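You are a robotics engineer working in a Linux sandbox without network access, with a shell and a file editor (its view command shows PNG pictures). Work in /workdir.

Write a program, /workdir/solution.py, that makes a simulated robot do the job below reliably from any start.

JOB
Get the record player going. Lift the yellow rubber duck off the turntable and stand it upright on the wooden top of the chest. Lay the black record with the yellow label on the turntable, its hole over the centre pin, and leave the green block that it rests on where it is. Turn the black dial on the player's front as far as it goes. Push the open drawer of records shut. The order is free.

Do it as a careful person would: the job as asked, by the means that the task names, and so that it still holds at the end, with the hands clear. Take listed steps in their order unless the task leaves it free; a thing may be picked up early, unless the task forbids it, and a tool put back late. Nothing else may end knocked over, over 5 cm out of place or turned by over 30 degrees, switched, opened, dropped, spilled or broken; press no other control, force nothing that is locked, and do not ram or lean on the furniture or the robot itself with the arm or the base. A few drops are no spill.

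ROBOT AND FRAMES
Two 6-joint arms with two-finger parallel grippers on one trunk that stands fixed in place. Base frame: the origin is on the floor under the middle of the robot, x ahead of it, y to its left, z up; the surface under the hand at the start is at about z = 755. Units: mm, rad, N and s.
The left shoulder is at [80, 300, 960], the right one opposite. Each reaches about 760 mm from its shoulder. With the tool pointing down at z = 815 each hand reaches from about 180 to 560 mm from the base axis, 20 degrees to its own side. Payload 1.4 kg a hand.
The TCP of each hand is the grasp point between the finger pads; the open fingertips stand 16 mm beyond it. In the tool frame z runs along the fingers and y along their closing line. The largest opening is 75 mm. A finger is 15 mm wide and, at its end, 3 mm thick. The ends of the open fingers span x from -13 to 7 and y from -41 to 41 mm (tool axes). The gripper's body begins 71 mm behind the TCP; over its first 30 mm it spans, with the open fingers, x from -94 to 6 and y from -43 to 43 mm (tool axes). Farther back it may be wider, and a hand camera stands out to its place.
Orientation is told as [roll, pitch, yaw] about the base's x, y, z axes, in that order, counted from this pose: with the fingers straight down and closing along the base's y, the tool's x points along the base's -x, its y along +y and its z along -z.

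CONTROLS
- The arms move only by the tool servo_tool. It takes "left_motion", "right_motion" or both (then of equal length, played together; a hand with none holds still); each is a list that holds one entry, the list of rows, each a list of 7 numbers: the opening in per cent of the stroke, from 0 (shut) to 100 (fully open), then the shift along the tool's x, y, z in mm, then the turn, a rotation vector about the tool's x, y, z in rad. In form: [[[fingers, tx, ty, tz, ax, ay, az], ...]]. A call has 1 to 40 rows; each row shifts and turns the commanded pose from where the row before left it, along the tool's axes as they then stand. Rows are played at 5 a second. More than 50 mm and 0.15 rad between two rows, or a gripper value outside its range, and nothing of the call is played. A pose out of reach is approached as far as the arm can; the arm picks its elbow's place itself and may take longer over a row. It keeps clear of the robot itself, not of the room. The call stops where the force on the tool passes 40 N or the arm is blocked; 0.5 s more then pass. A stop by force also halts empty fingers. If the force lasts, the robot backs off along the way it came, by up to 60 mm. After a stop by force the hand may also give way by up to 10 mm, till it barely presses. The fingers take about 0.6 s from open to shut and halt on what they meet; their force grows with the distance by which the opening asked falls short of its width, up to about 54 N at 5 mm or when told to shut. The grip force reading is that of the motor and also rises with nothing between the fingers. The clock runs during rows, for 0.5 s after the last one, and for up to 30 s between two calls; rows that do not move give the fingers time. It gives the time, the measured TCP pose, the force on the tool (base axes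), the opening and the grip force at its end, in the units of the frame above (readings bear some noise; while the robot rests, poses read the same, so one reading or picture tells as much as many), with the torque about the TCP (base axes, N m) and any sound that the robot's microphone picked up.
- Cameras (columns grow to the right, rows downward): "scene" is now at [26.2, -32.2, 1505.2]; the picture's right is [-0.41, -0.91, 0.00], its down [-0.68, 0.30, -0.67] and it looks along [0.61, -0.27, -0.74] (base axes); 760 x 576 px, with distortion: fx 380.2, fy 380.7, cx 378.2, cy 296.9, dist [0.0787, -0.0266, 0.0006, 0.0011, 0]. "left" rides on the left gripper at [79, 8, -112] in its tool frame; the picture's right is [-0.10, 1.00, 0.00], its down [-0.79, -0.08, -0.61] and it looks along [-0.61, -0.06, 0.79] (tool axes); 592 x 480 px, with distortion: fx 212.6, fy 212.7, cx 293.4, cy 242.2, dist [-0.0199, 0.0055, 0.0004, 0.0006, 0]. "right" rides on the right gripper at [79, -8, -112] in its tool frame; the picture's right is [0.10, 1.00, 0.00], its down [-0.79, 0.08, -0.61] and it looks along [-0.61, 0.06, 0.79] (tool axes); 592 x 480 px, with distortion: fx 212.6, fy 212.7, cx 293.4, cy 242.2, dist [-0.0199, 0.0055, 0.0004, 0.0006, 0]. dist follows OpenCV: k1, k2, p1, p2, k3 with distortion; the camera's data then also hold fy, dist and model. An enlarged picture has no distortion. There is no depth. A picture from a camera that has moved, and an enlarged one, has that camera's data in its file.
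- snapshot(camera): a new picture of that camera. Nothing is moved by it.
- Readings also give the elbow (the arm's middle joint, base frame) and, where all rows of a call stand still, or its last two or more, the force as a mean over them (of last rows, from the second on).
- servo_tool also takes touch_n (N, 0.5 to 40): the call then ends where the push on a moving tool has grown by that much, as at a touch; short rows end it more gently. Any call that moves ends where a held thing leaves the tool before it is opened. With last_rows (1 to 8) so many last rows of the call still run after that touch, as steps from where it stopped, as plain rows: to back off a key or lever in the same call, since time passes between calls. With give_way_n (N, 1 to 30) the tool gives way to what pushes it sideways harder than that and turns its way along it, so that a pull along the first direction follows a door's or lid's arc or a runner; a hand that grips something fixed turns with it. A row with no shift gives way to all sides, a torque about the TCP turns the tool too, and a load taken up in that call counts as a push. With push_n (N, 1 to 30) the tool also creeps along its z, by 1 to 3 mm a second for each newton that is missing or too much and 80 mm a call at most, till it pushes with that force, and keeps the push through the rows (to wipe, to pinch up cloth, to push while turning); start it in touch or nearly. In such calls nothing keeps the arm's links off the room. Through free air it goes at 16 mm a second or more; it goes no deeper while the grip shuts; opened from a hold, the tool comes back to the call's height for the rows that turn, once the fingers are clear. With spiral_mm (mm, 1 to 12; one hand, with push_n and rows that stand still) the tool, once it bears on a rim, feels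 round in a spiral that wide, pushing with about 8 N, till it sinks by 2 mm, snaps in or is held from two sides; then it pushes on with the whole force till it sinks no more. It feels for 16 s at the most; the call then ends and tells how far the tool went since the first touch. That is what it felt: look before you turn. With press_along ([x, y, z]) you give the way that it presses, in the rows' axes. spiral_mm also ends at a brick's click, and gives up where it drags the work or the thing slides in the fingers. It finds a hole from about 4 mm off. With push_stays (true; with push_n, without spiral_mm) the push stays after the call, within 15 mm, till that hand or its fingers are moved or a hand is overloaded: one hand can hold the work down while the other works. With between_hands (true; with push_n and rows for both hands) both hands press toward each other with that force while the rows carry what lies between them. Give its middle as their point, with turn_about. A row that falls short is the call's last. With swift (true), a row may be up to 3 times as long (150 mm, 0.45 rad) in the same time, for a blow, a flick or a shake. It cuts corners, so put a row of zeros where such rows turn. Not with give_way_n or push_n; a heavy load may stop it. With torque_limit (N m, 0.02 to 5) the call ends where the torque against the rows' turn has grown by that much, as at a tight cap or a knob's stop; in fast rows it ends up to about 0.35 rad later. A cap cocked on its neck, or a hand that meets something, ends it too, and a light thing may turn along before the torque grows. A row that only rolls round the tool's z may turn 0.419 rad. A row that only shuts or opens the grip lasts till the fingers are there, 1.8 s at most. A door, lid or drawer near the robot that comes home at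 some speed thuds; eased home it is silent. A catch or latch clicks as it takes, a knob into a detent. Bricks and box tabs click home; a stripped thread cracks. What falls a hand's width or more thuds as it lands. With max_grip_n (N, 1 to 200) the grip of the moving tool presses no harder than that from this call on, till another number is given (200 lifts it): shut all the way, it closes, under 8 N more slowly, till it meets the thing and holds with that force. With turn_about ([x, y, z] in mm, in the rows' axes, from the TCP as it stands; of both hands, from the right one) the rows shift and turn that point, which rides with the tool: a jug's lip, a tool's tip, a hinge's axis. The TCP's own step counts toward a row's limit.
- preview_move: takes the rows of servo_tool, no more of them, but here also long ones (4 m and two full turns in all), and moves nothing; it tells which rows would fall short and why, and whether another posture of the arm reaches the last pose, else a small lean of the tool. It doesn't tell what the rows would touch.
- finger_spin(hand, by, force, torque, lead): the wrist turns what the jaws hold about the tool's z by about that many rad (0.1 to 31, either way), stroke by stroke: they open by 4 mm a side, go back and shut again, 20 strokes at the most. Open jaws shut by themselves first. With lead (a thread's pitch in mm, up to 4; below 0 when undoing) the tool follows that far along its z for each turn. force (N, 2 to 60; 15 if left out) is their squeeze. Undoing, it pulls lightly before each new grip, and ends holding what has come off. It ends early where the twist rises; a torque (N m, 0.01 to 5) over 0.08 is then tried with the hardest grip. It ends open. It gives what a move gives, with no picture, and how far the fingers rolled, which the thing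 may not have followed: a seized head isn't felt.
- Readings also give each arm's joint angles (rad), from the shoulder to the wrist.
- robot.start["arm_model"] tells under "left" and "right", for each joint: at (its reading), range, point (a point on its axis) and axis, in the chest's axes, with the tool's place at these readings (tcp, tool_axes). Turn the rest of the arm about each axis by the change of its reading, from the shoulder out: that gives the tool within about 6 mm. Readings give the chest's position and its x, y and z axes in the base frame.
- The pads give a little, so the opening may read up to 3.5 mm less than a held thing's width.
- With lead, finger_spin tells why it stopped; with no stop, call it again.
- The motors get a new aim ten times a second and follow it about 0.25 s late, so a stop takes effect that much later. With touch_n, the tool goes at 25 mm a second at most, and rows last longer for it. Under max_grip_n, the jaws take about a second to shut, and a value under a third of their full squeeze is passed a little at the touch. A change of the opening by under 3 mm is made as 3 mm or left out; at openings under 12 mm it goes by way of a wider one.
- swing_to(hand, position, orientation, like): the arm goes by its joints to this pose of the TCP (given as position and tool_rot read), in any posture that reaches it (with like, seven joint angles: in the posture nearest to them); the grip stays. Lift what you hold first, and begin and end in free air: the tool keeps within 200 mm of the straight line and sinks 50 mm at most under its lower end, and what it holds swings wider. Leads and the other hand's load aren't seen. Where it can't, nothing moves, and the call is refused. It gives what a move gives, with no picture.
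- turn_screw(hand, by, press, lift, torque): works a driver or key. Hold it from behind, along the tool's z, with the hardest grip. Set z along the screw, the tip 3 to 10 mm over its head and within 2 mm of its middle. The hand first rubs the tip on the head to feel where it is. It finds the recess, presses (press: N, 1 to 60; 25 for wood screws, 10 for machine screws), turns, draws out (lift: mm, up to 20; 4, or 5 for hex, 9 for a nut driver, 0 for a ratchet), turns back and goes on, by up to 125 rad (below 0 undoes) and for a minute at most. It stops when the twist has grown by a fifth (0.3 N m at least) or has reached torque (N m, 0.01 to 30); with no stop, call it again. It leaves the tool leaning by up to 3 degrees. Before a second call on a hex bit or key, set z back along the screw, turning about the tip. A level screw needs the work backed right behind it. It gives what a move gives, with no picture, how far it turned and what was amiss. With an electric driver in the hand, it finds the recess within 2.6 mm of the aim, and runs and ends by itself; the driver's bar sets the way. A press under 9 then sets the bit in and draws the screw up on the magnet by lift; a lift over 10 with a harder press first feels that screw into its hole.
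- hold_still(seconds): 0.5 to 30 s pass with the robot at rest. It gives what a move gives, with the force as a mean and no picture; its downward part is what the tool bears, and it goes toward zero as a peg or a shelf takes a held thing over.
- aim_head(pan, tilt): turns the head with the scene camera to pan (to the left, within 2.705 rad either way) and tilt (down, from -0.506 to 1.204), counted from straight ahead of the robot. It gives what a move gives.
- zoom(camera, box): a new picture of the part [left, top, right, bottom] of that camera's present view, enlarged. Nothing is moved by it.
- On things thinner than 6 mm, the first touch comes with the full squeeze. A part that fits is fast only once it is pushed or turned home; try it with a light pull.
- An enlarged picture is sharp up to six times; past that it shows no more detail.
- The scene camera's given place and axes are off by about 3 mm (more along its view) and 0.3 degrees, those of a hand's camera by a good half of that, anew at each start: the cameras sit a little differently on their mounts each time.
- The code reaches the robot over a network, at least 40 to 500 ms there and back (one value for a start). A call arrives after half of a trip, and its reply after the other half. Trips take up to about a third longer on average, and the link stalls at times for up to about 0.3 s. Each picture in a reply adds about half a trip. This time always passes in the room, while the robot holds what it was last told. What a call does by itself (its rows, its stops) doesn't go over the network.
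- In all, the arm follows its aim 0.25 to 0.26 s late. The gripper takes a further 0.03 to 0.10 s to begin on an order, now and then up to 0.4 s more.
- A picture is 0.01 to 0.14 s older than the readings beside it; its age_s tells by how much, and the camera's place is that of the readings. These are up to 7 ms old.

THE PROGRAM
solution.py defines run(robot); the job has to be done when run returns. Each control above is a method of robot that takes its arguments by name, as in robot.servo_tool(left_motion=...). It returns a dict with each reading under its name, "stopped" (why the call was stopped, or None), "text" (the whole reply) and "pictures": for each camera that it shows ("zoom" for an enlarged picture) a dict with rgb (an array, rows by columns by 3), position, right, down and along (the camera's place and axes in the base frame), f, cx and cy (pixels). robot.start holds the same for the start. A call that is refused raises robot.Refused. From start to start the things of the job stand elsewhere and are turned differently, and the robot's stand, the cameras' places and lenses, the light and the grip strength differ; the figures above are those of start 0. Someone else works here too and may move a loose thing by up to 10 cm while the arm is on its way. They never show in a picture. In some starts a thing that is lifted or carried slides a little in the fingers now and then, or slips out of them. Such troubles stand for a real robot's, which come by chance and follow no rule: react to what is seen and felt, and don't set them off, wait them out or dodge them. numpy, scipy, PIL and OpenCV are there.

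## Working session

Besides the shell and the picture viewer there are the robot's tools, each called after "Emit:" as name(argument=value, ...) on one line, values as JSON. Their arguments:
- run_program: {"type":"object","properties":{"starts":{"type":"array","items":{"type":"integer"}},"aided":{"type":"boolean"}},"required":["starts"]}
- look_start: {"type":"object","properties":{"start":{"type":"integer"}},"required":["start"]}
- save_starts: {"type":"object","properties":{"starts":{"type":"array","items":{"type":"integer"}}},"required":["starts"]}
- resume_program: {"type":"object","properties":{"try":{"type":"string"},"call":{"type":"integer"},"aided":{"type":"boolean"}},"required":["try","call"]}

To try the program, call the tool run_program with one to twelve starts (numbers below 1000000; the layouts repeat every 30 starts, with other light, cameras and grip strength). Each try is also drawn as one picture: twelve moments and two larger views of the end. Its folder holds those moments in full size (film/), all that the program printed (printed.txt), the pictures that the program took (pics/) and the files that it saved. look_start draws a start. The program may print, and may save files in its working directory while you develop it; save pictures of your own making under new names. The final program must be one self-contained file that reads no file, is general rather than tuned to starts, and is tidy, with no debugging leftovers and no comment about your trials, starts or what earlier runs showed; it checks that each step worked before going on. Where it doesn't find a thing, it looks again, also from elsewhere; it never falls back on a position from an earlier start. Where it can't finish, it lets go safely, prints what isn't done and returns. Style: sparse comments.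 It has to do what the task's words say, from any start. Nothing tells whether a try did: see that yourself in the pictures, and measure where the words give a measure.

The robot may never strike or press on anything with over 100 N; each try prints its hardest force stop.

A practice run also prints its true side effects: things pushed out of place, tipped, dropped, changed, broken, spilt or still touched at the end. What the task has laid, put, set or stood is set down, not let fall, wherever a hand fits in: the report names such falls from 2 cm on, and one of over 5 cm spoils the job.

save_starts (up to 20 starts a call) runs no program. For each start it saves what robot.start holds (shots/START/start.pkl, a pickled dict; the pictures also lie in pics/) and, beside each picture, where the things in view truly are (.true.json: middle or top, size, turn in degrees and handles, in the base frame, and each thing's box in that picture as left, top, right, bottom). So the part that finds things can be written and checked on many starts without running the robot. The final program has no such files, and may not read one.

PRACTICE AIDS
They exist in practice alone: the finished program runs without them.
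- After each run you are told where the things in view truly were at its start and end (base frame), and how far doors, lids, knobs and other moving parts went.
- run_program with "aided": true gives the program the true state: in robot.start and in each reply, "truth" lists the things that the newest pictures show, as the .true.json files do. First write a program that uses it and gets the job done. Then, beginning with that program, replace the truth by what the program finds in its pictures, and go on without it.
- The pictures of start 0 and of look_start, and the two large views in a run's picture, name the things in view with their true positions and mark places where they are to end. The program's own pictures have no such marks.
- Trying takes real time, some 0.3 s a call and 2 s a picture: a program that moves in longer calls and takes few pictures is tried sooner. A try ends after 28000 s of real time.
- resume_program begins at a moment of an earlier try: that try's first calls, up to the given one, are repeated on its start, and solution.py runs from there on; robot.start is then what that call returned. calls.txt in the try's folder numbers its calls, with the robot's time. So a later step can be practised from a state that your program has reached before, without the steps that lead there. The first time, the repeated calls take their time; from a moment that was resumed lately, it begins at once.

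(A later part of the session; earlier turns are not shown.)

Emit:
run_program(starts=[7,10,21], aided=true)

```text
start 7: the program crashed; ended at 258 s after 150 calls; force stops 0; side effects: music chest drawer1 is still touched; picture: runs/010_start7/film.png
truly, at the start (base frame, mm): rubber duck middle [721.0, -74.0, 885.0], turned 160.0 degrees; music chest top top [631.0, -258.0, 763.0], turned -135.0 degrees; valse record middle [470.0, -251.0, 824.0], turned -45.0 degrees; turntable top [754.0, -56.0, 847.0], turned -135.0 degrees; record player dial middle [549.0, -53.0, 803.0], turned to 0.0 degrees (shut 0.0, open 60.0); records drawer middle [703.0, -23.0, 635.0], slid to 70.0 (shut 0.0, open 299.0); block of soap middle [470.0, -251.0, 793.0], turned -45.0 degrees; cards drawer middle [444.0, -376.0, 635.0], slid to 0.0 (shut 0.0, open 299.0); tone arm middle [665.0, -186.0, 878.0], turned to -13.6 degrees (shut -14.0, open 0.0); tone arm pivot middle [704.0, -225.0, 862.0], turned to 0.0 degrees (shut 0.0, open 36.0); record player cord middle [772.0, -332.0, 780.0]; record player plug middle [783.0, -412.0, 863.0], turned -135.0 degrees; record player middle [726.0, -84.0, 805.0], turned -135.0 degrees; maps drawer middle [444.0, -376.0, 483.0], slid to 0.0 (shut 0.0, open 299.0); tango record middle [601.0, -55.0, 598.0], turned -37.0 degrees; turntable middle [754.0, -56.0, 842.0], turned to 0.0 degrees (shut 0.0, open 360.0)
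truly, at the end (base frame, mm): rubber duck middle [666.0, -392.0, 801.0], turned 155.0 degrees; music chest top top [631.0, -258.0, 763.0], turned -135.0 degrees; valse record middle [755.0, -71.0, 848.0], turned -99.0 degrees; turntable top [755.0, -71.0, 847.0], turned -132.0 degrees; record player dial middle [551.0, -91.0, 803.0], turned to 0.0 degrees (shut 0.0, open 60.0); records drawer middle [751.0, -72.0, 635.0], slid to 2.0 (shut 0.0, open 299.0); tango record middle [648.0, -103.0, 598.0], turned -37.0 degrees; record player middle [730.0, -102.0, 805.0], turned -129.0 degrees; block of soap middle [470.0, -251.0, 793.0], turned -45.0 degrees; turntable middle [755.0, -71.0, 842.0], turned to 2.8 degrees (shut 0.0, open 360.0); tone arm middle [686.0, -205.0, 877.0], turned to -13.5 degrees (shut -14.0, open 0.0); tone arm pivot middle [723.0, -245.0, 862.0], turned to 8.4 degrees (shut 0.0, open 36.0); candles drawer middle [752.0, -73.0, 483.0], slid to 0.0 (shut 0.0, open 299.0); java record middle [781.0, -240.0, 598.0], turned 150.0 degrees; cards drawer middle [444.0, -376.0, 635.0], slid to 0.0 (shut 0.0, open 299.0); record player cord middle [779.0, -338.0, 780.0]
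truly, parts that move: record player dial turns from 0 (shut) to 60 (open) degrees: 0 at the start, 0 to 0 on the way, 0 at the end; records drawer slides from 0 (shut) to 299 (open) mm: 70 at the start, -0 to 70 on the way, 2 at the end; cards drawer slides from 0 (shut) to 299 (open) mm: 0 at the start, 0 to 0 on the way, 0 at the end; tone arm turns from -14 (shut) to 0 (open) degrees: -13.6 at the start, -13.7 to 0 on the way, -13.5 at the end; tone arm pivot turns from 0 (shut) to 36 (open) degrees: 0 at the start, 0 to 8.4 on the way, 8.4 at the end; maps drawer slides from 0 (shut) to 299 (open) mm: 0 at the start, 0 to 0 on the way, 0 at the end; turntable turns from 0 (shut) to 360 (open) degrees: 0 at the start, 0 to 0.3 on the way, 0.3 at the end; candles drawer slides from 0 (shut) to 299 (open) mm: 0 at the start, 0 to 0 on the way, 0 at the end
Traceback (most recent call last):
  File "solution.py", line 1243, in run
    try: _run(_Spy(robot))
         ~~~~^^^^^^^^^^^^^
  File "solution.py", line 1159, in run
    job.survey()
    ~~~~~~~~~~^^
  File "solution.py", line 1210, in g
    t=_time.process_time(); r=f(*a,**k); t=_time.process_time()-t; s=show(a,r)
                              ~^^^^^^^^
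  File "solution.py", line 711, in survey
    self.park(np.vstack([LANDMARKS, SHELF] + [p + 30 * UP for p in (self.duck, self.record) if p is not None]))
    ~~~~~~~~~^^^^^^^^^^^^^^^^^^^^^^^^^^^^^^^^^^^^^^^^^^^^^^^^^^^^^^^^^^^^^^^^^^^^^^^^^^^^^^^^^^^^^^^^^^^^^^^^^^
  File "solution.py", line 874, in park
    arm.follow(self.route(goal, 50))
    ~~~~~~~~~~^^^^^^^^^^^^^^^^^^^^^^
  File "solution.py", line 250, in follow
    raise Hitch(f'the {self.name} arm was {stopped}')
<run_path>.Hitch: the right arm was stopped in row 11 (right hand): the arm was blocked (hand on something outside); the commanded pose is now the measured one

start 10: the program ran to its end; ended at 75 s after 39 calls; force stops 0; side effects: none; picture: runs/010_start10/film.png
truly, at the start (base frame, mm): rubber duck middle [567.0, 104.0, 885.0], turned 138.0 degrees; music chest top top [687.0, -111.0, 763.0], turned -84.0 degrees; valse record middle [581.0, -233.0, 824.0], turned 6.0 degrees; turntable top [604.0, 112.0, 847.0], turned -84.0 degrees; record player dial middle [475.0, -48.0, 803.0], turned to 0.0 degrees (shut 0.0, open 60.0); records drawer middle [547.0, 91.0, 635.0], slid to 70.0 (shut 0.0, open 299.0); block of soap middle [581.0, -233.0, 793.0], turned 6.0 degrees; turntable middle [604.0, 112.0, 842.0], turned to 0.0 degrees (shut 0.0, open 360.0); record player middle [608.0, 72.0, 806.0], turned -84.0 degrees; gavotte record middle [487.0, 180.0, 599.0], turned 108.0 degrees; tone arm middle [651.0, -39.0, 878.0], turned to -13.6 degrees (shut -14.0, open 0.0); cards drawer middle [663.0, -330.0, 635.0], slid to 0.0 (shut 0.0, open 299.0); tone arm pivot middle [705.0, -33.0, 862.0], turned to 0.0 degrees (shut 0.0, open 36.0); tango record middle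 [508.0, -9.0, 599.0], turned 14.0 degrees
truly, at the end (base frame, mm): rubber duck middle [567.0, 104.0, 885.0], turned 138.0 degrees; valse record middle [581.0, -233.0, 824.0], turned 6.0 degrees; record player dial middle [475.0, -48.0, 803.0], turned to 0.0 degrees (shut 0.0, open 60.0); records drawer middle [616.0, 99.0, 635.0], slid to 0.1 (shut 0.0, open 299.0); turntable middle [604.0, 112.0, 842.0], turned to 0.0 degrees (shut 0.0, open 360.0); record player middle [608.0, 72.0, 806.0], turned -84.0 degrees; tone arm middle [651.0, -39.0, 878.0], turned to -13.6 degrees (shut -14.0, open 0.0); tone arm pivot middle [705.0, -33.0, 862.0], turned to 0.0 degrees (shut 0.0, open 36.0); block of soap middle [581.0, -233.0, 793.0], turned 6.0 degrees; gavotte record middle [557.0, 188.0, 599.0], turned 108.0 degrees; tango record middle [578.0, -1.0, 599.0], turned 14.0 degrees; record player cord middle [832.0, -46.0, 780.0]
truly, parts that move: record player dial turns from 0 (shut) to 60 (open) degrees: 0 at the start, 0 to 0 on the way, 0 at the end; records drawer slides from 0 (shut) to 299 (open) mm: 70 at the start, 0.1 to 70 on the way, 0.1 at the end; turntable turns from 0 (shut) to 360 (open) degrees: 0 at the start, 0 to 0 on the way, 0 at the end; tone arm turns from -14 (shut) to 0 (open) degrees: -13.6 at the start, -13.6 to -13.6 on the way, -13.6 at the end; cards drawer slides from 0 (shut) to 299 (open) mm: 0 at the start, 0 to 0 on the way, 0 at the end; tone arm pivot turns from 0 (shut) to 36 (open) degrees: 0 at the start, 0 to 0 on the way, 0 at the end; turntable turns from 0 (shut) to 360 (open) degrees: 0 at the start, 0 to 0 on the way, 0 at the end; candles drawer slides from 0 (shut) to 299 (open) mm: 0 at the start, 0 to 0 on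 the way, 0 at the end
HITCH the duck is not where it was

start 21: the program ran to its end; ended at 222 s after 130 calls; force stops 0; side effects: player arm was changed; picture: runs/010_start21/film.png
truly, at the start (base frame, mm): rubber duck middle [560.0, -553.0, 888.0], turned -4.0 degrees; music chest top top [321.0, -667.0, 766.0], turned -174.0 degrees; valse record middle [199.0, -562.0, 827.0], turned -84.0 degrees; turntable top [544.0, -585.0, 850.0], turned -174.0 degrees; record player dial middle [384.0, -456.0, 806.0], turned to 0.0 degrees (shut 0.0, open 60.0); records drawer middle [523.0, -528.0, 637.0], slid to 70.0 (shut 0.0, open 299.0); block of soap middle [199.0, -562.0, 796.0], turned -84.0 degrees; tone arm middle [393.0, -632.0, 880.0], turned to -13.6 degrees (shut -14.0, open 0.0); tone arm pivot middle [399.0, -686.0, 865.0], turned to 0.0 degrees (shut 0.0, open 36.0); cards drawer middle [101.0, -644.0, 637.0], slid to 0.0 (shut 0.0, open 299.0); record player cord middle [385.0, -813.0, 783.0]; record player plug middle [344.0, -882.0, 866.0], turned -174.0 degrees; record player middle [504.0, -589.0, 808.0], turned -174.0 degrees; turntable middle [544.0, -585.0, 844.0], turned to 0.0 degrees (shut 0.0, open 360.0); tango record middle [424.0, -489.0, 601.0], turned -76.0 degrees; maps drawer middle [101.0, -644.0, 485.0], slid to 0.0 (shut 0.0, open 299.0)
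truly, at the end (base frame, mm): rubber duck middle [228.0, -754.0, 803.0], turned 0.0 degrees; music chest top top [321.0, -667.0, 766.0], turned -174.0 degrees; valse record middle [519.0, -554.0, 857.0], turned -146.0 degrees; turntable top [544.0, -585.0, 850.0], turned 175.0 degrees; record player dial middle [384.0, -456.0, 806.0], turned to 47.9 degrees (shut 0.0, open 60.0); records drawer middle [531.0, -597.0, 637.0], slid to -0.0 (shut 0.0, open 299.0); block of soap middle [199.0, -562.0, 796.0], turned -84.0 degrees; cards drawer middle [101.0, -644.0, 637.0], slid to 0.0 (shut 0.0, open 299.0); maps drawer middle [101.0, -644.0, 485.0], slid to 0.0 (shut 0.0, open 299.0)
truly, parts that move: record player dial turns from 0 (shut) to 60 (open) degrees: 0 at the start, 0 to 47.9 on the way, 47.9 at the end; records drawer slides from 0 (shut) to 299 (open) mm: 70 at the start, -0 to 70 on the way, -0 at the end; tone arm turns from -14 (shut) to 0 (open) degrees: -13.6 at the start, -13.6 to 0 on the way, 0 at the end; tone arm pivot turns from 0 (shut) to 36 (open) degrees: 0 at the start, 0 to 0 on the way, 0 at the end; cards drawer slides from 0 (shut) to 299 (open) mm: 0 at the start, 0 to 0 on the way, 0 at the end; turntable turns from 0 (shut) to 360 (open) degrees: 0 at the start, 0 to 2348.3 on the way, 2348.3 at the end; maps drawer slides from 0 (shut) to 299 (open) mm: 0 at the start, 0 to 0 on the way, 0 at the end; candles drawer slides from 0 (shut) to 299 (open) mm: 0 at the start, 0 to 0 on the way, 0 at the end
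```

```bash
cd /workdir/runs && cut -c1-190 010_start7/dev.txt | sed 's/  */ /g'
```

```text
 TRUE duck [ 37 -10 122] y-65 t1 TRUE record [340 -60 61] y90 t0 TRUE dial 0 TRUE drawer 70 TRUE soap [340 -60 30] y90 t0 TRUE pivot 0
 #2 snapshot scene locate_player<_run_module_as_m 
 #3 t7 park<survey 8 p [ 550.9 -113.6 136.3] F [-4 3 0] T [ 2 -4 1] w 75.0 0 q [-25 30 191 120 157 0] 
 #4 snapshot scene survey 
 #5 zoom scene survey 
fit_player 315/334 [-0.3 0.1 0.1] [ 0.4 0.9 -2.1] strain 1 
find_label 0.94 [338.4 -58.9 61.5] n [0.1 0.2] 
 #6 zoom scene survey 
find_label 1.00 [339.8 -59.1 61. ] n [0. 0.1] 
find_duck 0.84 [ 41.5 -11.9 84.5] 360 
 #7 zoom scene survey 
fit_duck 0.90 [40. -9.8 84.8] -16 
 #8 zoom scene survey 
drawer_gap 70.5 
survey duck [40. -9.8 84.8] -16 record [339.8 -59.1 61. ] n [0. 0.1] drawer 70.5 [1.6s]
 #9 t14 overview<calibrate 16 p [181.7 -79.4 244.9] F [ 8 -5 -3] T [4 0 2] w 75.0 0 q [ 32 43 140 44 149 -7] 
 #10 snapshot right sight_player<overview<calibrat 
fit_player 175/216 [ 3. 4.2 -0. ] [ 1.9 -5.7 9.8] strain 5 
learn [ -3 20 5 54 -10 9 0 2 0 2 -1 0 2 2 -1] [-9.4 9. 0.2] 
 #11 t20 overview<calibrate 20 p [ 105. -242.7 135.9] F [0 1 1] T [ -6 -11 2] w 75.0 0 q [ 98 109 96 55 266 -103] 
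 #12 snapshot right sight_player<overview<calibrat 
fit_player 208/240 [0.8 1.7 0. ] [11.3 -7.7 -3.2] strain 7 
learn [-20 4 6 79 -33 -7 -1 1 0 2 -6 -3 1 0 3] [-17.8 7.7 -3.3] 
 #13 t27 overview<calibrate 27 p [249.5 26.7 285.3] F [ 3 -7 -3] T [11 -3 -8] w 75.0 0 q [ -8 80 56 116 88 -31] 
 #14 snapshot right sight_player<overview<calibrat 
fit_player 161/228 [ 2.1 0.9 -0.4] [-2.1 6.7 1.5] strain 6 
learn [-17 3 -1 105 -36 -3 1 2 3 15 -9 0 0 -2 3] [-18.8 8.5 -5.8] 
best the drawer 54
 #15 t32 grip<shut_drawer 1 p [253. 19.3 285.9] F [ 6 -8 -6] T [13 1 -3] w 0.0 9 q [ -8 80 56 117 88 -31] 
 #16 t42 go<shut_drawer 40 p [ 48.1 -344.8 -180.2] F [-3 -1 -3] T [-4 -9 0] w 0.0 9 q [102 166 108 -68 237 92] 
 #17 t44 go<shut_drawer 6 p [ 77.2 -282.8 -143.5] F [-1 0 1] T [-6 -6 3] w 0.0 8 q [103 170 97 -65 285 55] 
go [ 77.9 -281.1 -147.2] az 120 pitch 10 yz 0.0 
 #18 snapshot right shut_drawer<_run_module_as_mai 
 #19 t47 line<shut_drawer 13 p [ 71.7 -220.8 -157.1] F [ 4 -8 2] T [ 3 -1 -6] w 0.0 9 q [ 89 170 109 -95 261 34] 
 #20 t49 urge<shut_drawer 2 p [ 71.2 -219.7 -157.1] F [ 3 -9 2] T [ 6 -8 -4] w 0.0 9 q [ 88 170 109 -95 260 34] 
 #21 t50 urge<shut_drawer 2 p [ 71.3 -215.2 -157.3] F [ 0 -8 0] T [ 9 -11 -8] w 0.0 9 q [ 88 170 110 -96 259 34] 
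 #22 t51 urge<shut_drawer 2 p [ 72.2 -210.6 -158.4] F [ 6 -7 7] T [-1 1 -1] w 0.0 9 q [ 87 171 110 -96 258 32] 
 #23 t52 urge<shut_drawer 2 p [ 72. -207.2 -158.4] F [ 7 -8 5] T [ 3 6 -5] w 0.0 9 q [ 86 171 110 -96 258 32] 
 #24 t53 urge<shut_drawer 2 p [ 71.8 -203.7 -158. ] F [ 7 -9 6] T [ 4 4 -9] w 0.0 9 q [ 85 171 110 -97 257 31] 
 #25 t54 urge<shut_drawer 2 p [ 71.6 -199.8 -157.9] F [ 7 -8 6] T [ 9 1 -6] w 0.0 8 q [ 84 171 110 -97 256 31] 
 #26 t56 urge<shut_drawer 2 p [ 71.5 -195. -158. ] F [ 6 -8 6] T [ 4 -3 -7] w 0.0 9 q [ 84 171 109 -97 256 30] 
 #27 t57 urge<shut_drawer 2 p [ 70.8 -190.1 -157.5] F [10 -9 8] T [ 1 1 -7] w 0.0 8 q [ 83 171 109 -98 255 30] 
 #28 t58 urge<shut_drawer 2 p [ 71.1 -180.1 -158.4] F [ 8 -8 7] T [ 3 4 -6] w 0.0 9 q [ 81 171 109 -98 254 30] 
 #29 t59 urge<shut_drawer 2 p [ 70.5 -175. -158.1] F [ 9 -7 8] T [ 0 7 -2] w 0.0 8 q [ 80 172 108 -100 252 27] 
 #30 t60 urge<shut_drawer 2 p [ 70.1 -173.8 -157.7] F [ 2 -6 4] T [ 2 -11 -8] w 0.0 9 q [ 79 172 108 -100 252 27] 
 #31 t62 urge<shut_drawer 2 p [ 69.6 -172.2 -157.9] F [ 2 -7 2] T [ 6 -13 -2] w 0.0 9 q [ 79 173 107 -100 252 26] 
 #32 t63 urge<shut_drawer 2 p [ 68.9 -170.9 -158. ] F [ 5 -8 5] T [ 2 -12 -2] w 0.0 9 q [ 79 173 107 -101 251 26] 
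 #33 t64 urge<shut_drawer 2 p [ 67.7 -170.6 -158.5] F [ 5 -10 5] T [ 4 -13 -7] w 0.0 9 q [ 78 173 107 -101 250 26] 
 #34 t65 urge<shut_drawer 2 p [ 66.5 -168.9 -158.8] F [ 4 -10 5] T [ 3 -14 -3] w 0.0 8 q [ 78 173 107 -101 248 26] 
 #35 snapshot right shut_drawer<_run_module_as_mai TRUE drawer -0
 #36 t68 line<shut_drawer 6 p [ 79.8 -234.5 -150.6] F [5 2 2] T [1 2 8] w 0.0 9 q [ 94 171 104 -84 276 42] 
route [1.3s]
 #37 t78 park<survey 39 p [262.6 90.3 277.5] F [ 0 0 -1] T [8 7 9] w 0.0 8 q [ -1 30 161 -1 156 0] 
 #38 snapshot scene survey 
find_label 0.93 [338.5 -59. 61.5] n [0.2 0.1] 
 #39 zoom scene survey 
find_label 1.00 [339.8 -59.1 61. ] n [0. 0.1] 
find_duck 0.84 [ 41.3 -11.9 84.5] 0 
 #40 zoom scene survey 
fit_duck 0.90 [40. -9.8 84.8] -17 
 #41 zoom scene survey 
drawer_gap 0.0 
survey duck [40. -9.8 84.8] -17 record [339.8 -59.1 61. ] n [0. 0.1] drawer 0.0 [2.7s]
 #42 t82 grip<move_duck 1 p [262.9 90. 278.3] F [-3 3 0] T [ 3 8 -1] w 74.6 0 q [ -1 30 161 -1 156 0] 
best the duck 28
duck_grasp az 147 pitch 35 yz 0.0 
 #43 t85 go<reach_for_duck<move_duck 8 p [110. -51.1 213.3] F [10 -3 -2] T [1 6 7] w 74.6 0 q [ 40 61 129 18 176 11] 
go [109.5 -50.4 214.3] az 147 pitch 35 yz 0.0 
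 #44 snapshot right sight_player<sight_duck<reach_ 
fit_player 119/152 [-0.3 -0.4 0.3] [ 0.8 -2.1 -1. ] strain 1 
learn [-18 3 -3 103 -35 -3 -1 0 -1 -4 2 -1 0 -2 3] [-18.7 8.8 -5.9] 
fit_duck 0.90 [ 40. -12. 84.8] -69 
best the duck 27
duck_grasp az 148 pitch 35 yz 0.0 
 #45 t88 line<reach_for_duck<move_duck 4 p [ 80.7 -49.7 176.8] F [ 8 -2 -1] T [ 4 -1 -3] w 74.6 0 q [ 42 75 120 13 174 11] 
 #46 snapshot right sight_player<sight_duck<reach_ 
fit_player 77/126 [0. 0.1 0. ] [-0.3 0.2 0.1] strain 0 
learn [-18 3 -2 103 -35 -3 -1 0 -1 -3 3 -1 0 -2 3] [-18.6 8.7 -5.7] 
fit_duck 0.90 [ 40. -13.3 84.6] -64 
 #47 t90 line<reach_for_duck<move_duck 8 p [ 48.7 -27.9 138.6] F [ 8 -3 -1] T [-1 8 -9] w 74.6 0 q [ 40 97 96 15 173 10] 
 #48 t93 grip<move_duck 1 p [ 48.2 -27.3 138.6] F [ 7 -3 0] T [-2 4 -1] w 44.8 19 q [ 40 98 95 16 173 9] 
 #49 t95 line<move_duck 6 p [ 61.3 -34.9 204.9] F [ 1 1 -4] T [ 6 11 3] w 44.8 20 q [ 40 91 80 41 173 9] 
 #50 snapshot right move_duck<_run_module_as_main TRUE duck [ 49 -19 187] y-69 t3
best a free place for the duck 34
duck_spot [320. 150. 54.] az 149 pitch 36 yz -0.0 [1.2s]
 #51 t102 go<move_duck 21 p [321.8 148.1 91.2] F [-4 5 -2] T [-6 0 -4] w 44.8 20 q [-23 67 166 -14 122 -30] 
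 #52 t103 settle<go<move_duck 1 p [321.4 147.1 98.8] F [-3 6 -2] T [-8 -5 4] w 44.8 20 q [-23 65 167 -15 123 -29] 
go [320. 150. 99.] az 149 pitch 36 yz -0.0 
 #53 snapshot right move_duck<_run_module_as_main TRUE duck [303 171 80] y-69 t2
 #54 t105 line<move_duck 6 p [319.7 150.7 52.9] F [ 2 -3 5] T [-17 -9 1] w 44.8 19 q [-23 75 171 -31 123 -30] 
 #55 t106 grip<move_duck 1 p [319.6 150.4 52.3] F [ 1 -1 3] T [-7 3 0] w 65.8 0 q [-23 75 171 -31 123 -30] 
 #56 t108 line<move_duck 6 p [364.4 124.1 113.1] F [-4 5 -2] T [ 3 1 -13] w 65.8 0 q [-29 48 189 -20 118 -34] 
 #57 t111 park<survey 8 p [405.3 116.3 151.8] F [-2 4 -2] T [ 6 -1 5] w 65.8 0 q [-26 31 191 -2 156 0] 
 #58 snapshot scene survey TRUE duck [299 178 38] y-70 t0
find_label 0.95 [338.3 -58.9 61.4] n [0.1 0.2] 
 #59 zoom scene survey 
find_label 1.00 [339.7 -59. 60.9] n [0. 0.1] 
find_duck 0.85 [297.6 170.6 0.4] 234 
 #60 zoom scene survey 
fit_duck 0.86 [297.4 173.8 0.6] 251 
survey duck [297.4 173.8 0.6] 251 record [339.7 -59. 60.9] n [0. 0.1] drawer 0.0 [1.3s]
 #61 snapshot scene _run_module_as_main 
 #62 zoom scene _run_module_as_main 
best the record 26
plan_record side 90 bias 15 az 176 pitch 10 yz 80.5 [3.4s]
 #63 t119 grip<pick_record<lay_record 1 p [405.5 115.5 151.1] F [-1 4 -1] T [5 1 5] w 74.8 0 q [-26 31 191 -1 157 0] 
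 #64 t124 go<pick_record<lay_record 20 p [456.7 -35.9 119.7] F [ 1 -2 3] T [0 3 0] w 74.8 0 q [-69 47 248 -66 26 78] 
go [455.6 -36.1 124.4] az 176 pitch 10 yz 80.5 
 #65 snapshot right sight_player<sight_record<pick 
fit_player 131/176 [-0. 0.3 0.3] [ 0.5 -0.4 -0.3] strain 0 
learn [-18 2 -2 102 -33 -3 -1 -1 0 0 5 1 0 -1 3] [-18.6 8.7 -5.9] 
 #66 zoom right sight_record<pick_record<lay_r 
find_label 0.97 [340.6 -59.4 63.4] n [-0. -0.1] 
best the record 13
 #67 t127 grip<pick_record<lay_record 1 p [456.7 -35.5 118.9] F [1 0 2] T [-3 0 4] w 71.8 0 q [-69 47 248 -66 27 78] 
 #68 t128 line<pick_record<lay_record 4 p [457.1 -40.1 93.2] F [3 0 4] T [-9 4 9] w 71.8 0 q [-69 57 252 -84 27 79] 
 #69 t129 settle<line<pick_record<lay_re 1 p [457.8 -39.7 91.8] F [ 1 1 -2] T [1 2 7] w 71.8 0 q [-69 57 252 -85 29 79] 
 #70 t130 settle<line<pick_record<lay_re 2 p [455.9 -38.4 95.3] F [ 1 0 -3] T [-3 -3 -1] w 71.8 0 q [-68 57 252 -87 28 80] 
 #71 snapshot right sight_player<sight_record<pick 
fit_player 151/235 [-0.2 0.2 0.6] [ 0.3 -2.2 -0.6] strain 6 
learn [-18 3 -3 103 -32 -2 -3 -3 -2 -1 10 3 0 -2 3] [-18.7 8.9 -5.4] 
 #72 zoom right sight_record<pick_record<lay_r 
find_label 0.94 [340.9 -60.1 63.8] n [-0.3 -0.4] 
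 #73 t133 line<pick_record<lay_record 2 p [457. -41.2 80. ] F [-1 0 -1] T [ 2 -1 2] w 71.8 0 q [-68 63 252 -89 27 77] 
 #74 t134 settle<line<pick_record<lay_re 1 p [457. -43. 80.9] F [ 0 4 -4] T [-3 -4 5] w 71.8 0 q [-68 63 252 -88 27 78] 
 #75 t135 settle<line<pick_record<lay_re 1 p [457.2 -40.8 83.7] F [ 1 1 -3] T [-1 5 4] w 71.8 0 q [-68 62 253 -92 27 80] 
 #76 t139 line<pick_record<lay_record 13 p [413.7 -49.3 79.9] F [ 0 -1 0] T [ 3 1 -5] w 71.8 0 q [ -53 71 256 -131 40 109] 
 #77 t140 settle<line<pick_record<lay_re 1 p [412.4 -48.8 80.4] F [ 0 -1 -5] T [2 5 2] w 71.8 0 q [ -52 70 256 -128 41 108] 
 #78 t141 settle<line<pick_record<lay_re 1 p [414. -46.3 83.5] F [-2 2 -5] T [-17 0 0] w 71.8 0 q [ -53 68 256 -127 41 107] 
 #79 t144 grip<pick_record<lay_record 6 p [413.9 -45.4 83.9] F [-1 0 0] T [ 2 -4 2] w 1.1 51 q [ -53 68 256 -127 42 107] 
 #80 t146 line<pick_record<lay_record 7 p [413.2 -48.1 109.4] F [-1 2 -3] T [5 4 4] w 1.1 50 q [ -53 54 259 -116 42 107] 
 #81 t148 line<pick_record<lay_record 6 p [412.2 -46.2 151.2] F [-1 0 -3] T [ 4 -6 -6] w 1.1 52 q [-52 34 257 -94 43 108] 
best the turntable 14
 #82 t154 go<lay_record 21 p [ 53. -56.4 158.2] F [7 0 0] T [ 3 -1 7] w 1.1 51 q [ 56 89 156 -70 246 178] 
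 #83 t155 settle<go<lay_record 2 p [ 50.4 -55.6 165.6] F [ 1 1 -1] T [-2 4 6] w 1.1 51 q [ 56 89 154 -70 247 178] 
go [ 50.9 -55.9 163. ] az 116 pitch 10 yz 80.0 
 #84 snapshot right sight_player<lay_record TRUE record [ 3 0 150] y31 t10
fit_player 110/161 [-0.1 0.6 0.6] [-1.7 -3.3 2.1] strain 2 
learn [-19 3 0 102 -31 -2 -3 -1 2 4 7 -1 0 -2 3] [-18.4 9.2 -4.7] 
 #85 snapshot scene sight_hold<lay_record 
 #86 zoom scene sight_hold<lay_record 
fit_label 0.98 [ 3.1 1. 150.2] n [-4.6 9.2] 
sight_hold [22.6 -1. 71.2] 
best the turntable 14
 #87 t158 line<lay_record 2 p [ 50.3 -57.8 129.3] F [ 7 -2 2] T [-3 -6 -2] w 1.1 51 q [ 57 96 155 -76 245 174] 
 #88 t160 settle<line<lay_record 1 p [ 51.9 -52. 133.1] F [ 5 -2 1] T [-6 -4 6] w 1.1 51 q [ 56 96 155 -78 245 174] 
 #89 t160 settle<line<lay_record 1 p [ 49.7 -53.5 133.7] F [ 5 -1 1] T [-3 3 5] w 1.1 51 q [ 56 97 153 -77 246 174] 
 #90 snapshot right sight_player<lay_record TRUE record [ 0 -2 121] y32 t10 TRUE pivot 1
fit_player 107/179 [-0. -0.1 -0.1] [-0.3 0.9 -0.8] strain 1 
learn [-19 4 0 100 -31 -2 -2 -1 2 3 6 -1 0 -2 3] [-18.2 9.1 -4.3] 
 #91 snapshot scene sight_hold<lay_record 
 #92 zoom scene sight_hold<lay_record 
fit_label 0.98 [ -1.7 -0.6 120.1] n [-6.2 8.2] 
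sight_hold [22.6 -1. 72. ] 
 #93 t163 line<lay_record 2 p [ 52.5 -53.6 123.8] F [ 1 -1 2] T [ -8 -14 6] w 1.1 51 q [ 56 98 154 -78 246 175] 
 #94 t164 settle<line<lay_record 2 p [ 53.5 -52.1 124.8] F [-2 -1 0] T [-4 -9 2] w 1.1 51 q [ 56 98 154 -78 246 175] 
 #95 t166 settle<line<lay_record 1 p [ 52.5 -54.2 125.6] F [4 0 0] T [-8 -4 6] w 1.1 51 q [ 56 98 154 -78 246 174] 
 #96 t166 settle<line<lay_record 1 p [ 50.2 -54.7 128.3] F [2 0 0] T [-1 -1 -1] w 1.1 51 q [ 56 98 154 -78 245 174] 
 #97 t168 line<lay_record 3 p [ 48.6 -52.3 127.6] F [ 7 -2 5] T [-11 -27 -12] w 1.1 50 q [ 56 100 153 -84 246 174] 
 #98 t169 settle<line<lay_record 2 p [ 48.5 -52. 128.1] F [-3 0 4] T [-19 -45 -15] w 1.1 51 q [ 56 100 153 -84 246 174] 
 #99 t170 settle<line<lay_record 1 p [ 49.3 -51.5 126.2] F [0 0 7] T [-17 -43 -6] w 1.1 51 q [ 56 101 153 -84 247 175] 
 #100 t171 settle<line<lay_record 1 p [ 48.9 -53.2 126.8] F [-4 0 5] T [-25 -61 -21] w 1.1 51 q [ 56 101 153 -85 246 174] 
 #101 t172 settle<line<lay_record 1 p [ 48.8 -53.2 126.9] F [0 0 7] T [-17 -55 -16] w 1.1 50 q [ 56 101 153 -85 246 174] 
 #102 snapshot scene sight_hold<lay_record TRUE record [ -3 6 118] y29 t8 TRUE pivot 2
 #103 zoom scene sight_hold<lay_record 
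fit_label 0.98 [ -5.1 8.9 116.2] n [-3.8 7.2] 
sight_hold [20.9 1. 80.2] 
 #104 t174 grip<lay_record 5 p [ 48.8 -53.1 129.3] F [1 0 1] T [ 4 1 -1] w 11.0 0 q [ 56 100 153 -85 246 174] ["right hand out of reach, approached as far as the arm can: row 1 (row 1: th
 #105 snapshot scene sight_hold<lay_record TRUE record [ -5 8 105] y30 t14
 #106 zoom scene sight_hold<lay_record 
fit_label 0.23 [ 7. -3.4 117.3] n [-3.8 7.5] 
sight_hold [22.6 -1. 72. ] 
 #107 t178 line<lay_record 10 p [ 81.9 -88.6 118.8] F [1 0 4] T [ -7 -41 1] w 49.7 0 q [ 62 98 177 -114 252 174] 
 #108 t180 line<lay_record 4 p [101.4 -99. 119.9] F [-6 0 -5] T [ 6 5 -3] w 50.2 0 q [ 64 87 188 -102 254 177] 
 #109 t186 park<survey 25 p [414. 113.6 112. ] F [-4 6 -2] T [ 6 4 -12] w 50.2 0 q [-27 36 202 -18 155 -1] 
 #110 snapshot scene survey TRUE record [10 11 85] y36 t0 TRUE pivot 8
find_label 0.94 [-9.7 32.2 62.3] n [ 1. -1.1] 
 #111 zoom scene survey 
find_label 0.90 [13.9 7.3 90.8] n [-0.4 0.5] 
find_duck 0.85 [297.5 170.8 0.5] 233 
 #112 zoom scene survey 
fit_duck 0.85 [297.3 173.8 0.7] 251 
survey duck [297.3 173.8 0.7] 251 record [13.9 7.3 90.8] n [-0.4 0.5] drawer 0.0 [1.5s]
best the dial 12
 #113 t190 grip<turn_dial 1 p [413.2 112.5 111.1] F [-2 3 0] T [ 1 1 -4] w 46.1 0 q [-27 36 202 -18 155 -1] 
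 #114 t199 go<turn_dial 40 p [ 79.4 -306.3 31.5] F [1 0 1] T [-11 0 2] w 46.1 0 q [ 94 110 98 50 192 -58] 
 #115 t202 go<turn_dial 14 p [ 155. -211.1 -5.7] F [9 3 4] T [-3 1 -5] w 46.1 0 q [ 96 143 86 87 265 -124] 
 #116 t204 settle<go<turn_dial 3 p [ 153.4 -209.4 4.2] F [-7 -3 -4] T [-7 1 1] w 46.1 0 q [ 95 140 90 85 266 -126] 
 #117 t205 settle<go<turn_dial 1 p [ 151. -207.6 6.3] F [-8 -4 -4] T [-5 1 -2] w 46.1 0 q [ 95 140 90 83 266 -127] 
 #118 t206 settle<go<turn_dial 1 p [ 151.9 -209. 6.2] F [7 4 1] T [ 6 -1 7] w 46.1 0 q [ 95 139 90 84 265 -125] 
 #119 t207 settle<go<turn_dial 1 p [ 150.3 -208.2 8.5] F [ 2 1 -1] T [-1 2 -3] w 46.1 0 q [ 95 139 89 84 265 -125] 
go [ 145. -208.4 40. ] az 96 pitch 29 yz -10.0 
 #120 snapshot right sight_player<turn_dial 
fit_player 16/81 [0.5 0.9 0. ] [-0.9 -0.1 6.1] strain 3 
 #121 zoom right turn_dial<_run_module_as_main 
best the dial 12
 #122 t209 line<turn_dial 3 p [ 157. -190.5 -10.6] F [ 3 -1 -1] T [-2 4 -4] w 46.1 0 q [ 92 138 100 70 265 -134] 
 #123 t211 settle<line<turn_dial 2 p [ 155. -190.4 -5.5] F [ 8 -1 -2] T [-4 12 -9] w 46.2 1 q [ 91 137 99 71 264 -134] 
 #124 t212 settle<line<turn_dial 1 p [ 153.9 -189.6 -3.2] F [ 2 -2 -3] T [-8 6 -5] w 46.2 1 q [ 91 136 99 72 263 -134] 
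 #125 t212 settle<line<turn_dial 1 p [ 153.9 -189.6 -3.2] F [ 2 -2 -4] T [-9 6 -5] w 46.2 0 q [ 91 136 99 72 263 -134] 
 #126 t213 settle<line<turn_dial 1 p [ 153.9 -189.6 -3.2] F [ 2 -2 -3] T [-7 1 -8] w 46.2 0 q [ 91 136 99 72 263 -134] 
 #127 snapshot right sight_player<turn_dial 
fit_player 11/49 [ 0.6 1.4 -0. ] [-1.4 -0.2 8.2] strain 4 
 #128 zoom right turn_dial<_run_module_as_main 
 #129 t217 line<turn_dial 9 p [ 160.5 -184.5 -22. ] F [-7 -3 -6] T [3 4 5] w 46.0 0 q [ 90 139 101 68 263 -138] 
 #130 t218 settle<line<turn_dial 2 p [ 161.4 -183.5 -20.8] F [ 2 0 -5] T [ 6 -2 5] w 46.1 0 q [ 90 138 102 68 262 -139] 
 #131 t219 settle<line<turn_dial 1 p [ 161.4 -184.2 -20.7] F [-1 -1 -7] T [ 13 -21 5] w 46.1 0 q [ 90 138 102 69 261 -137] 
 #132 t220 settle<line<turn_dial 1 p [ 161.2 -183.5 -20.5] F [-1 -2 -7] T [ 4 -8 7] w 46.0 0 q [ 90 138 102 69 260 -138] 
 #133 t221 settle<line<turn_dial 1 p [ 161.2 -183.4 -20.5] F [-5 -4 -9] T [ 13 -15 2] w 46.0 0 q [ 90 137 103 68 260 -139] 
 #134 t224 line<turn_dial 13 p [ 159.1 -176.3 -26.9] F [-4 -7 -5] T [-25 1 -15] w 46.2 0 q [ 88 135 110 55 260 -144] 
 #135 t226 settle<line<turn_dial 2 p [ 159.2 -175.3 -23.6] F [-3 -8 -8] T [ 9 -6 -11] w 45.8 0 q [ 88 135 109 59 258 -145] 
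 #136 t227 settle<line<turn_dial 1 p [ 159.2 -175.3 -23.6] F [ 2 -6 -6] T [-5 -1 -1] w 45.8 0 q [ 88 135 109 59 258 -145] 
 #137 t228 settle<line<turn_dial 1 p [ 159.2 -175.3 -23.6] F [ 2 -6 -6] T [0 6 0] w 45.8 0 q [ 88 135 109 59 258 -145] 
 #138 t229 settle<line<turn_dial 1 p [ 159.2 -175.3 -23.6] F [ 2 -6 -7] T [6 4 0] w 45.8 0 q [ 88 135 109 59 258 -145] 
 #139 t231 grip<turn_dial 1 p [ 147.8 -176.2 -22.1] F [-8 -6 -8] T [-7 -7 7] w 0.0 2 q [ 88 134 107 54 257 -149] 
 #140 snapshot right turn_dial<_run_module_as_main 
 #141 t235 turn_dial 14 p [ 151.2 -174.9 -25.7] F [-6 -4 -6] T [-18 -8 12] w 0.0 2 q [ 88 128 134 4 264 -144] 
 #142 t239 turn_dial 14 p [ 150.9 -175.1 -27.5] F [-1 -4 -3] T [ 9 -15 -1] w 0.0 2 q [ 88 128 149 -42 267 -145] 
 #143 t242 turn_dial 14 p [ 150.1 -174.4 -26.1] F [-3 -4 -4] T [ 0 -16 9] w 0.0 2 q [ 89 136 153 -90 274 -149] 
 #144 t246 turn_dial 14 p [ 149.7 -174.6 -23.5] F [ 2 -4 -1] T [ 2 -11 6] w 0.0 2 q [ 89 148 144 -130 280 -152] 
 #145 snapshot right turn_dial<_run_module_as_main 
 #146 t252 grip<turn_dial 1 p [ 149.6 -175.7 -26.1] F [ 4 -4 -2] T [66 13 13] w 4.3 0 q [ 89 150 143 -132 280 -154] 
 #147 t254 line<turn_dial 6 p [ 146.9 -182.8 -25.3] F [-12 9 -15] T [60 40 10] w 4.6 0 q [ 91 151 140 -131 283 -151] 
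 #148 snapshot right sight_player<turn_dial TRUE drawer 0
fit_player 34/63 [-0.1 0.5 0.1] [-0.7 -0.1 0.5] strain 0 
 #149 zoom right turn_dial<_run_module_as_main 
 #150 t258 park<survey 34 p [ 144.9 -180.6 -22.9] F [ 4 -2 1] T [ 54 12 -28] w 3.4 0 q [ 90 139 134 -74 291 -94] stopped in row 11 (right hand): the arm was blocked (hand on something ou
```

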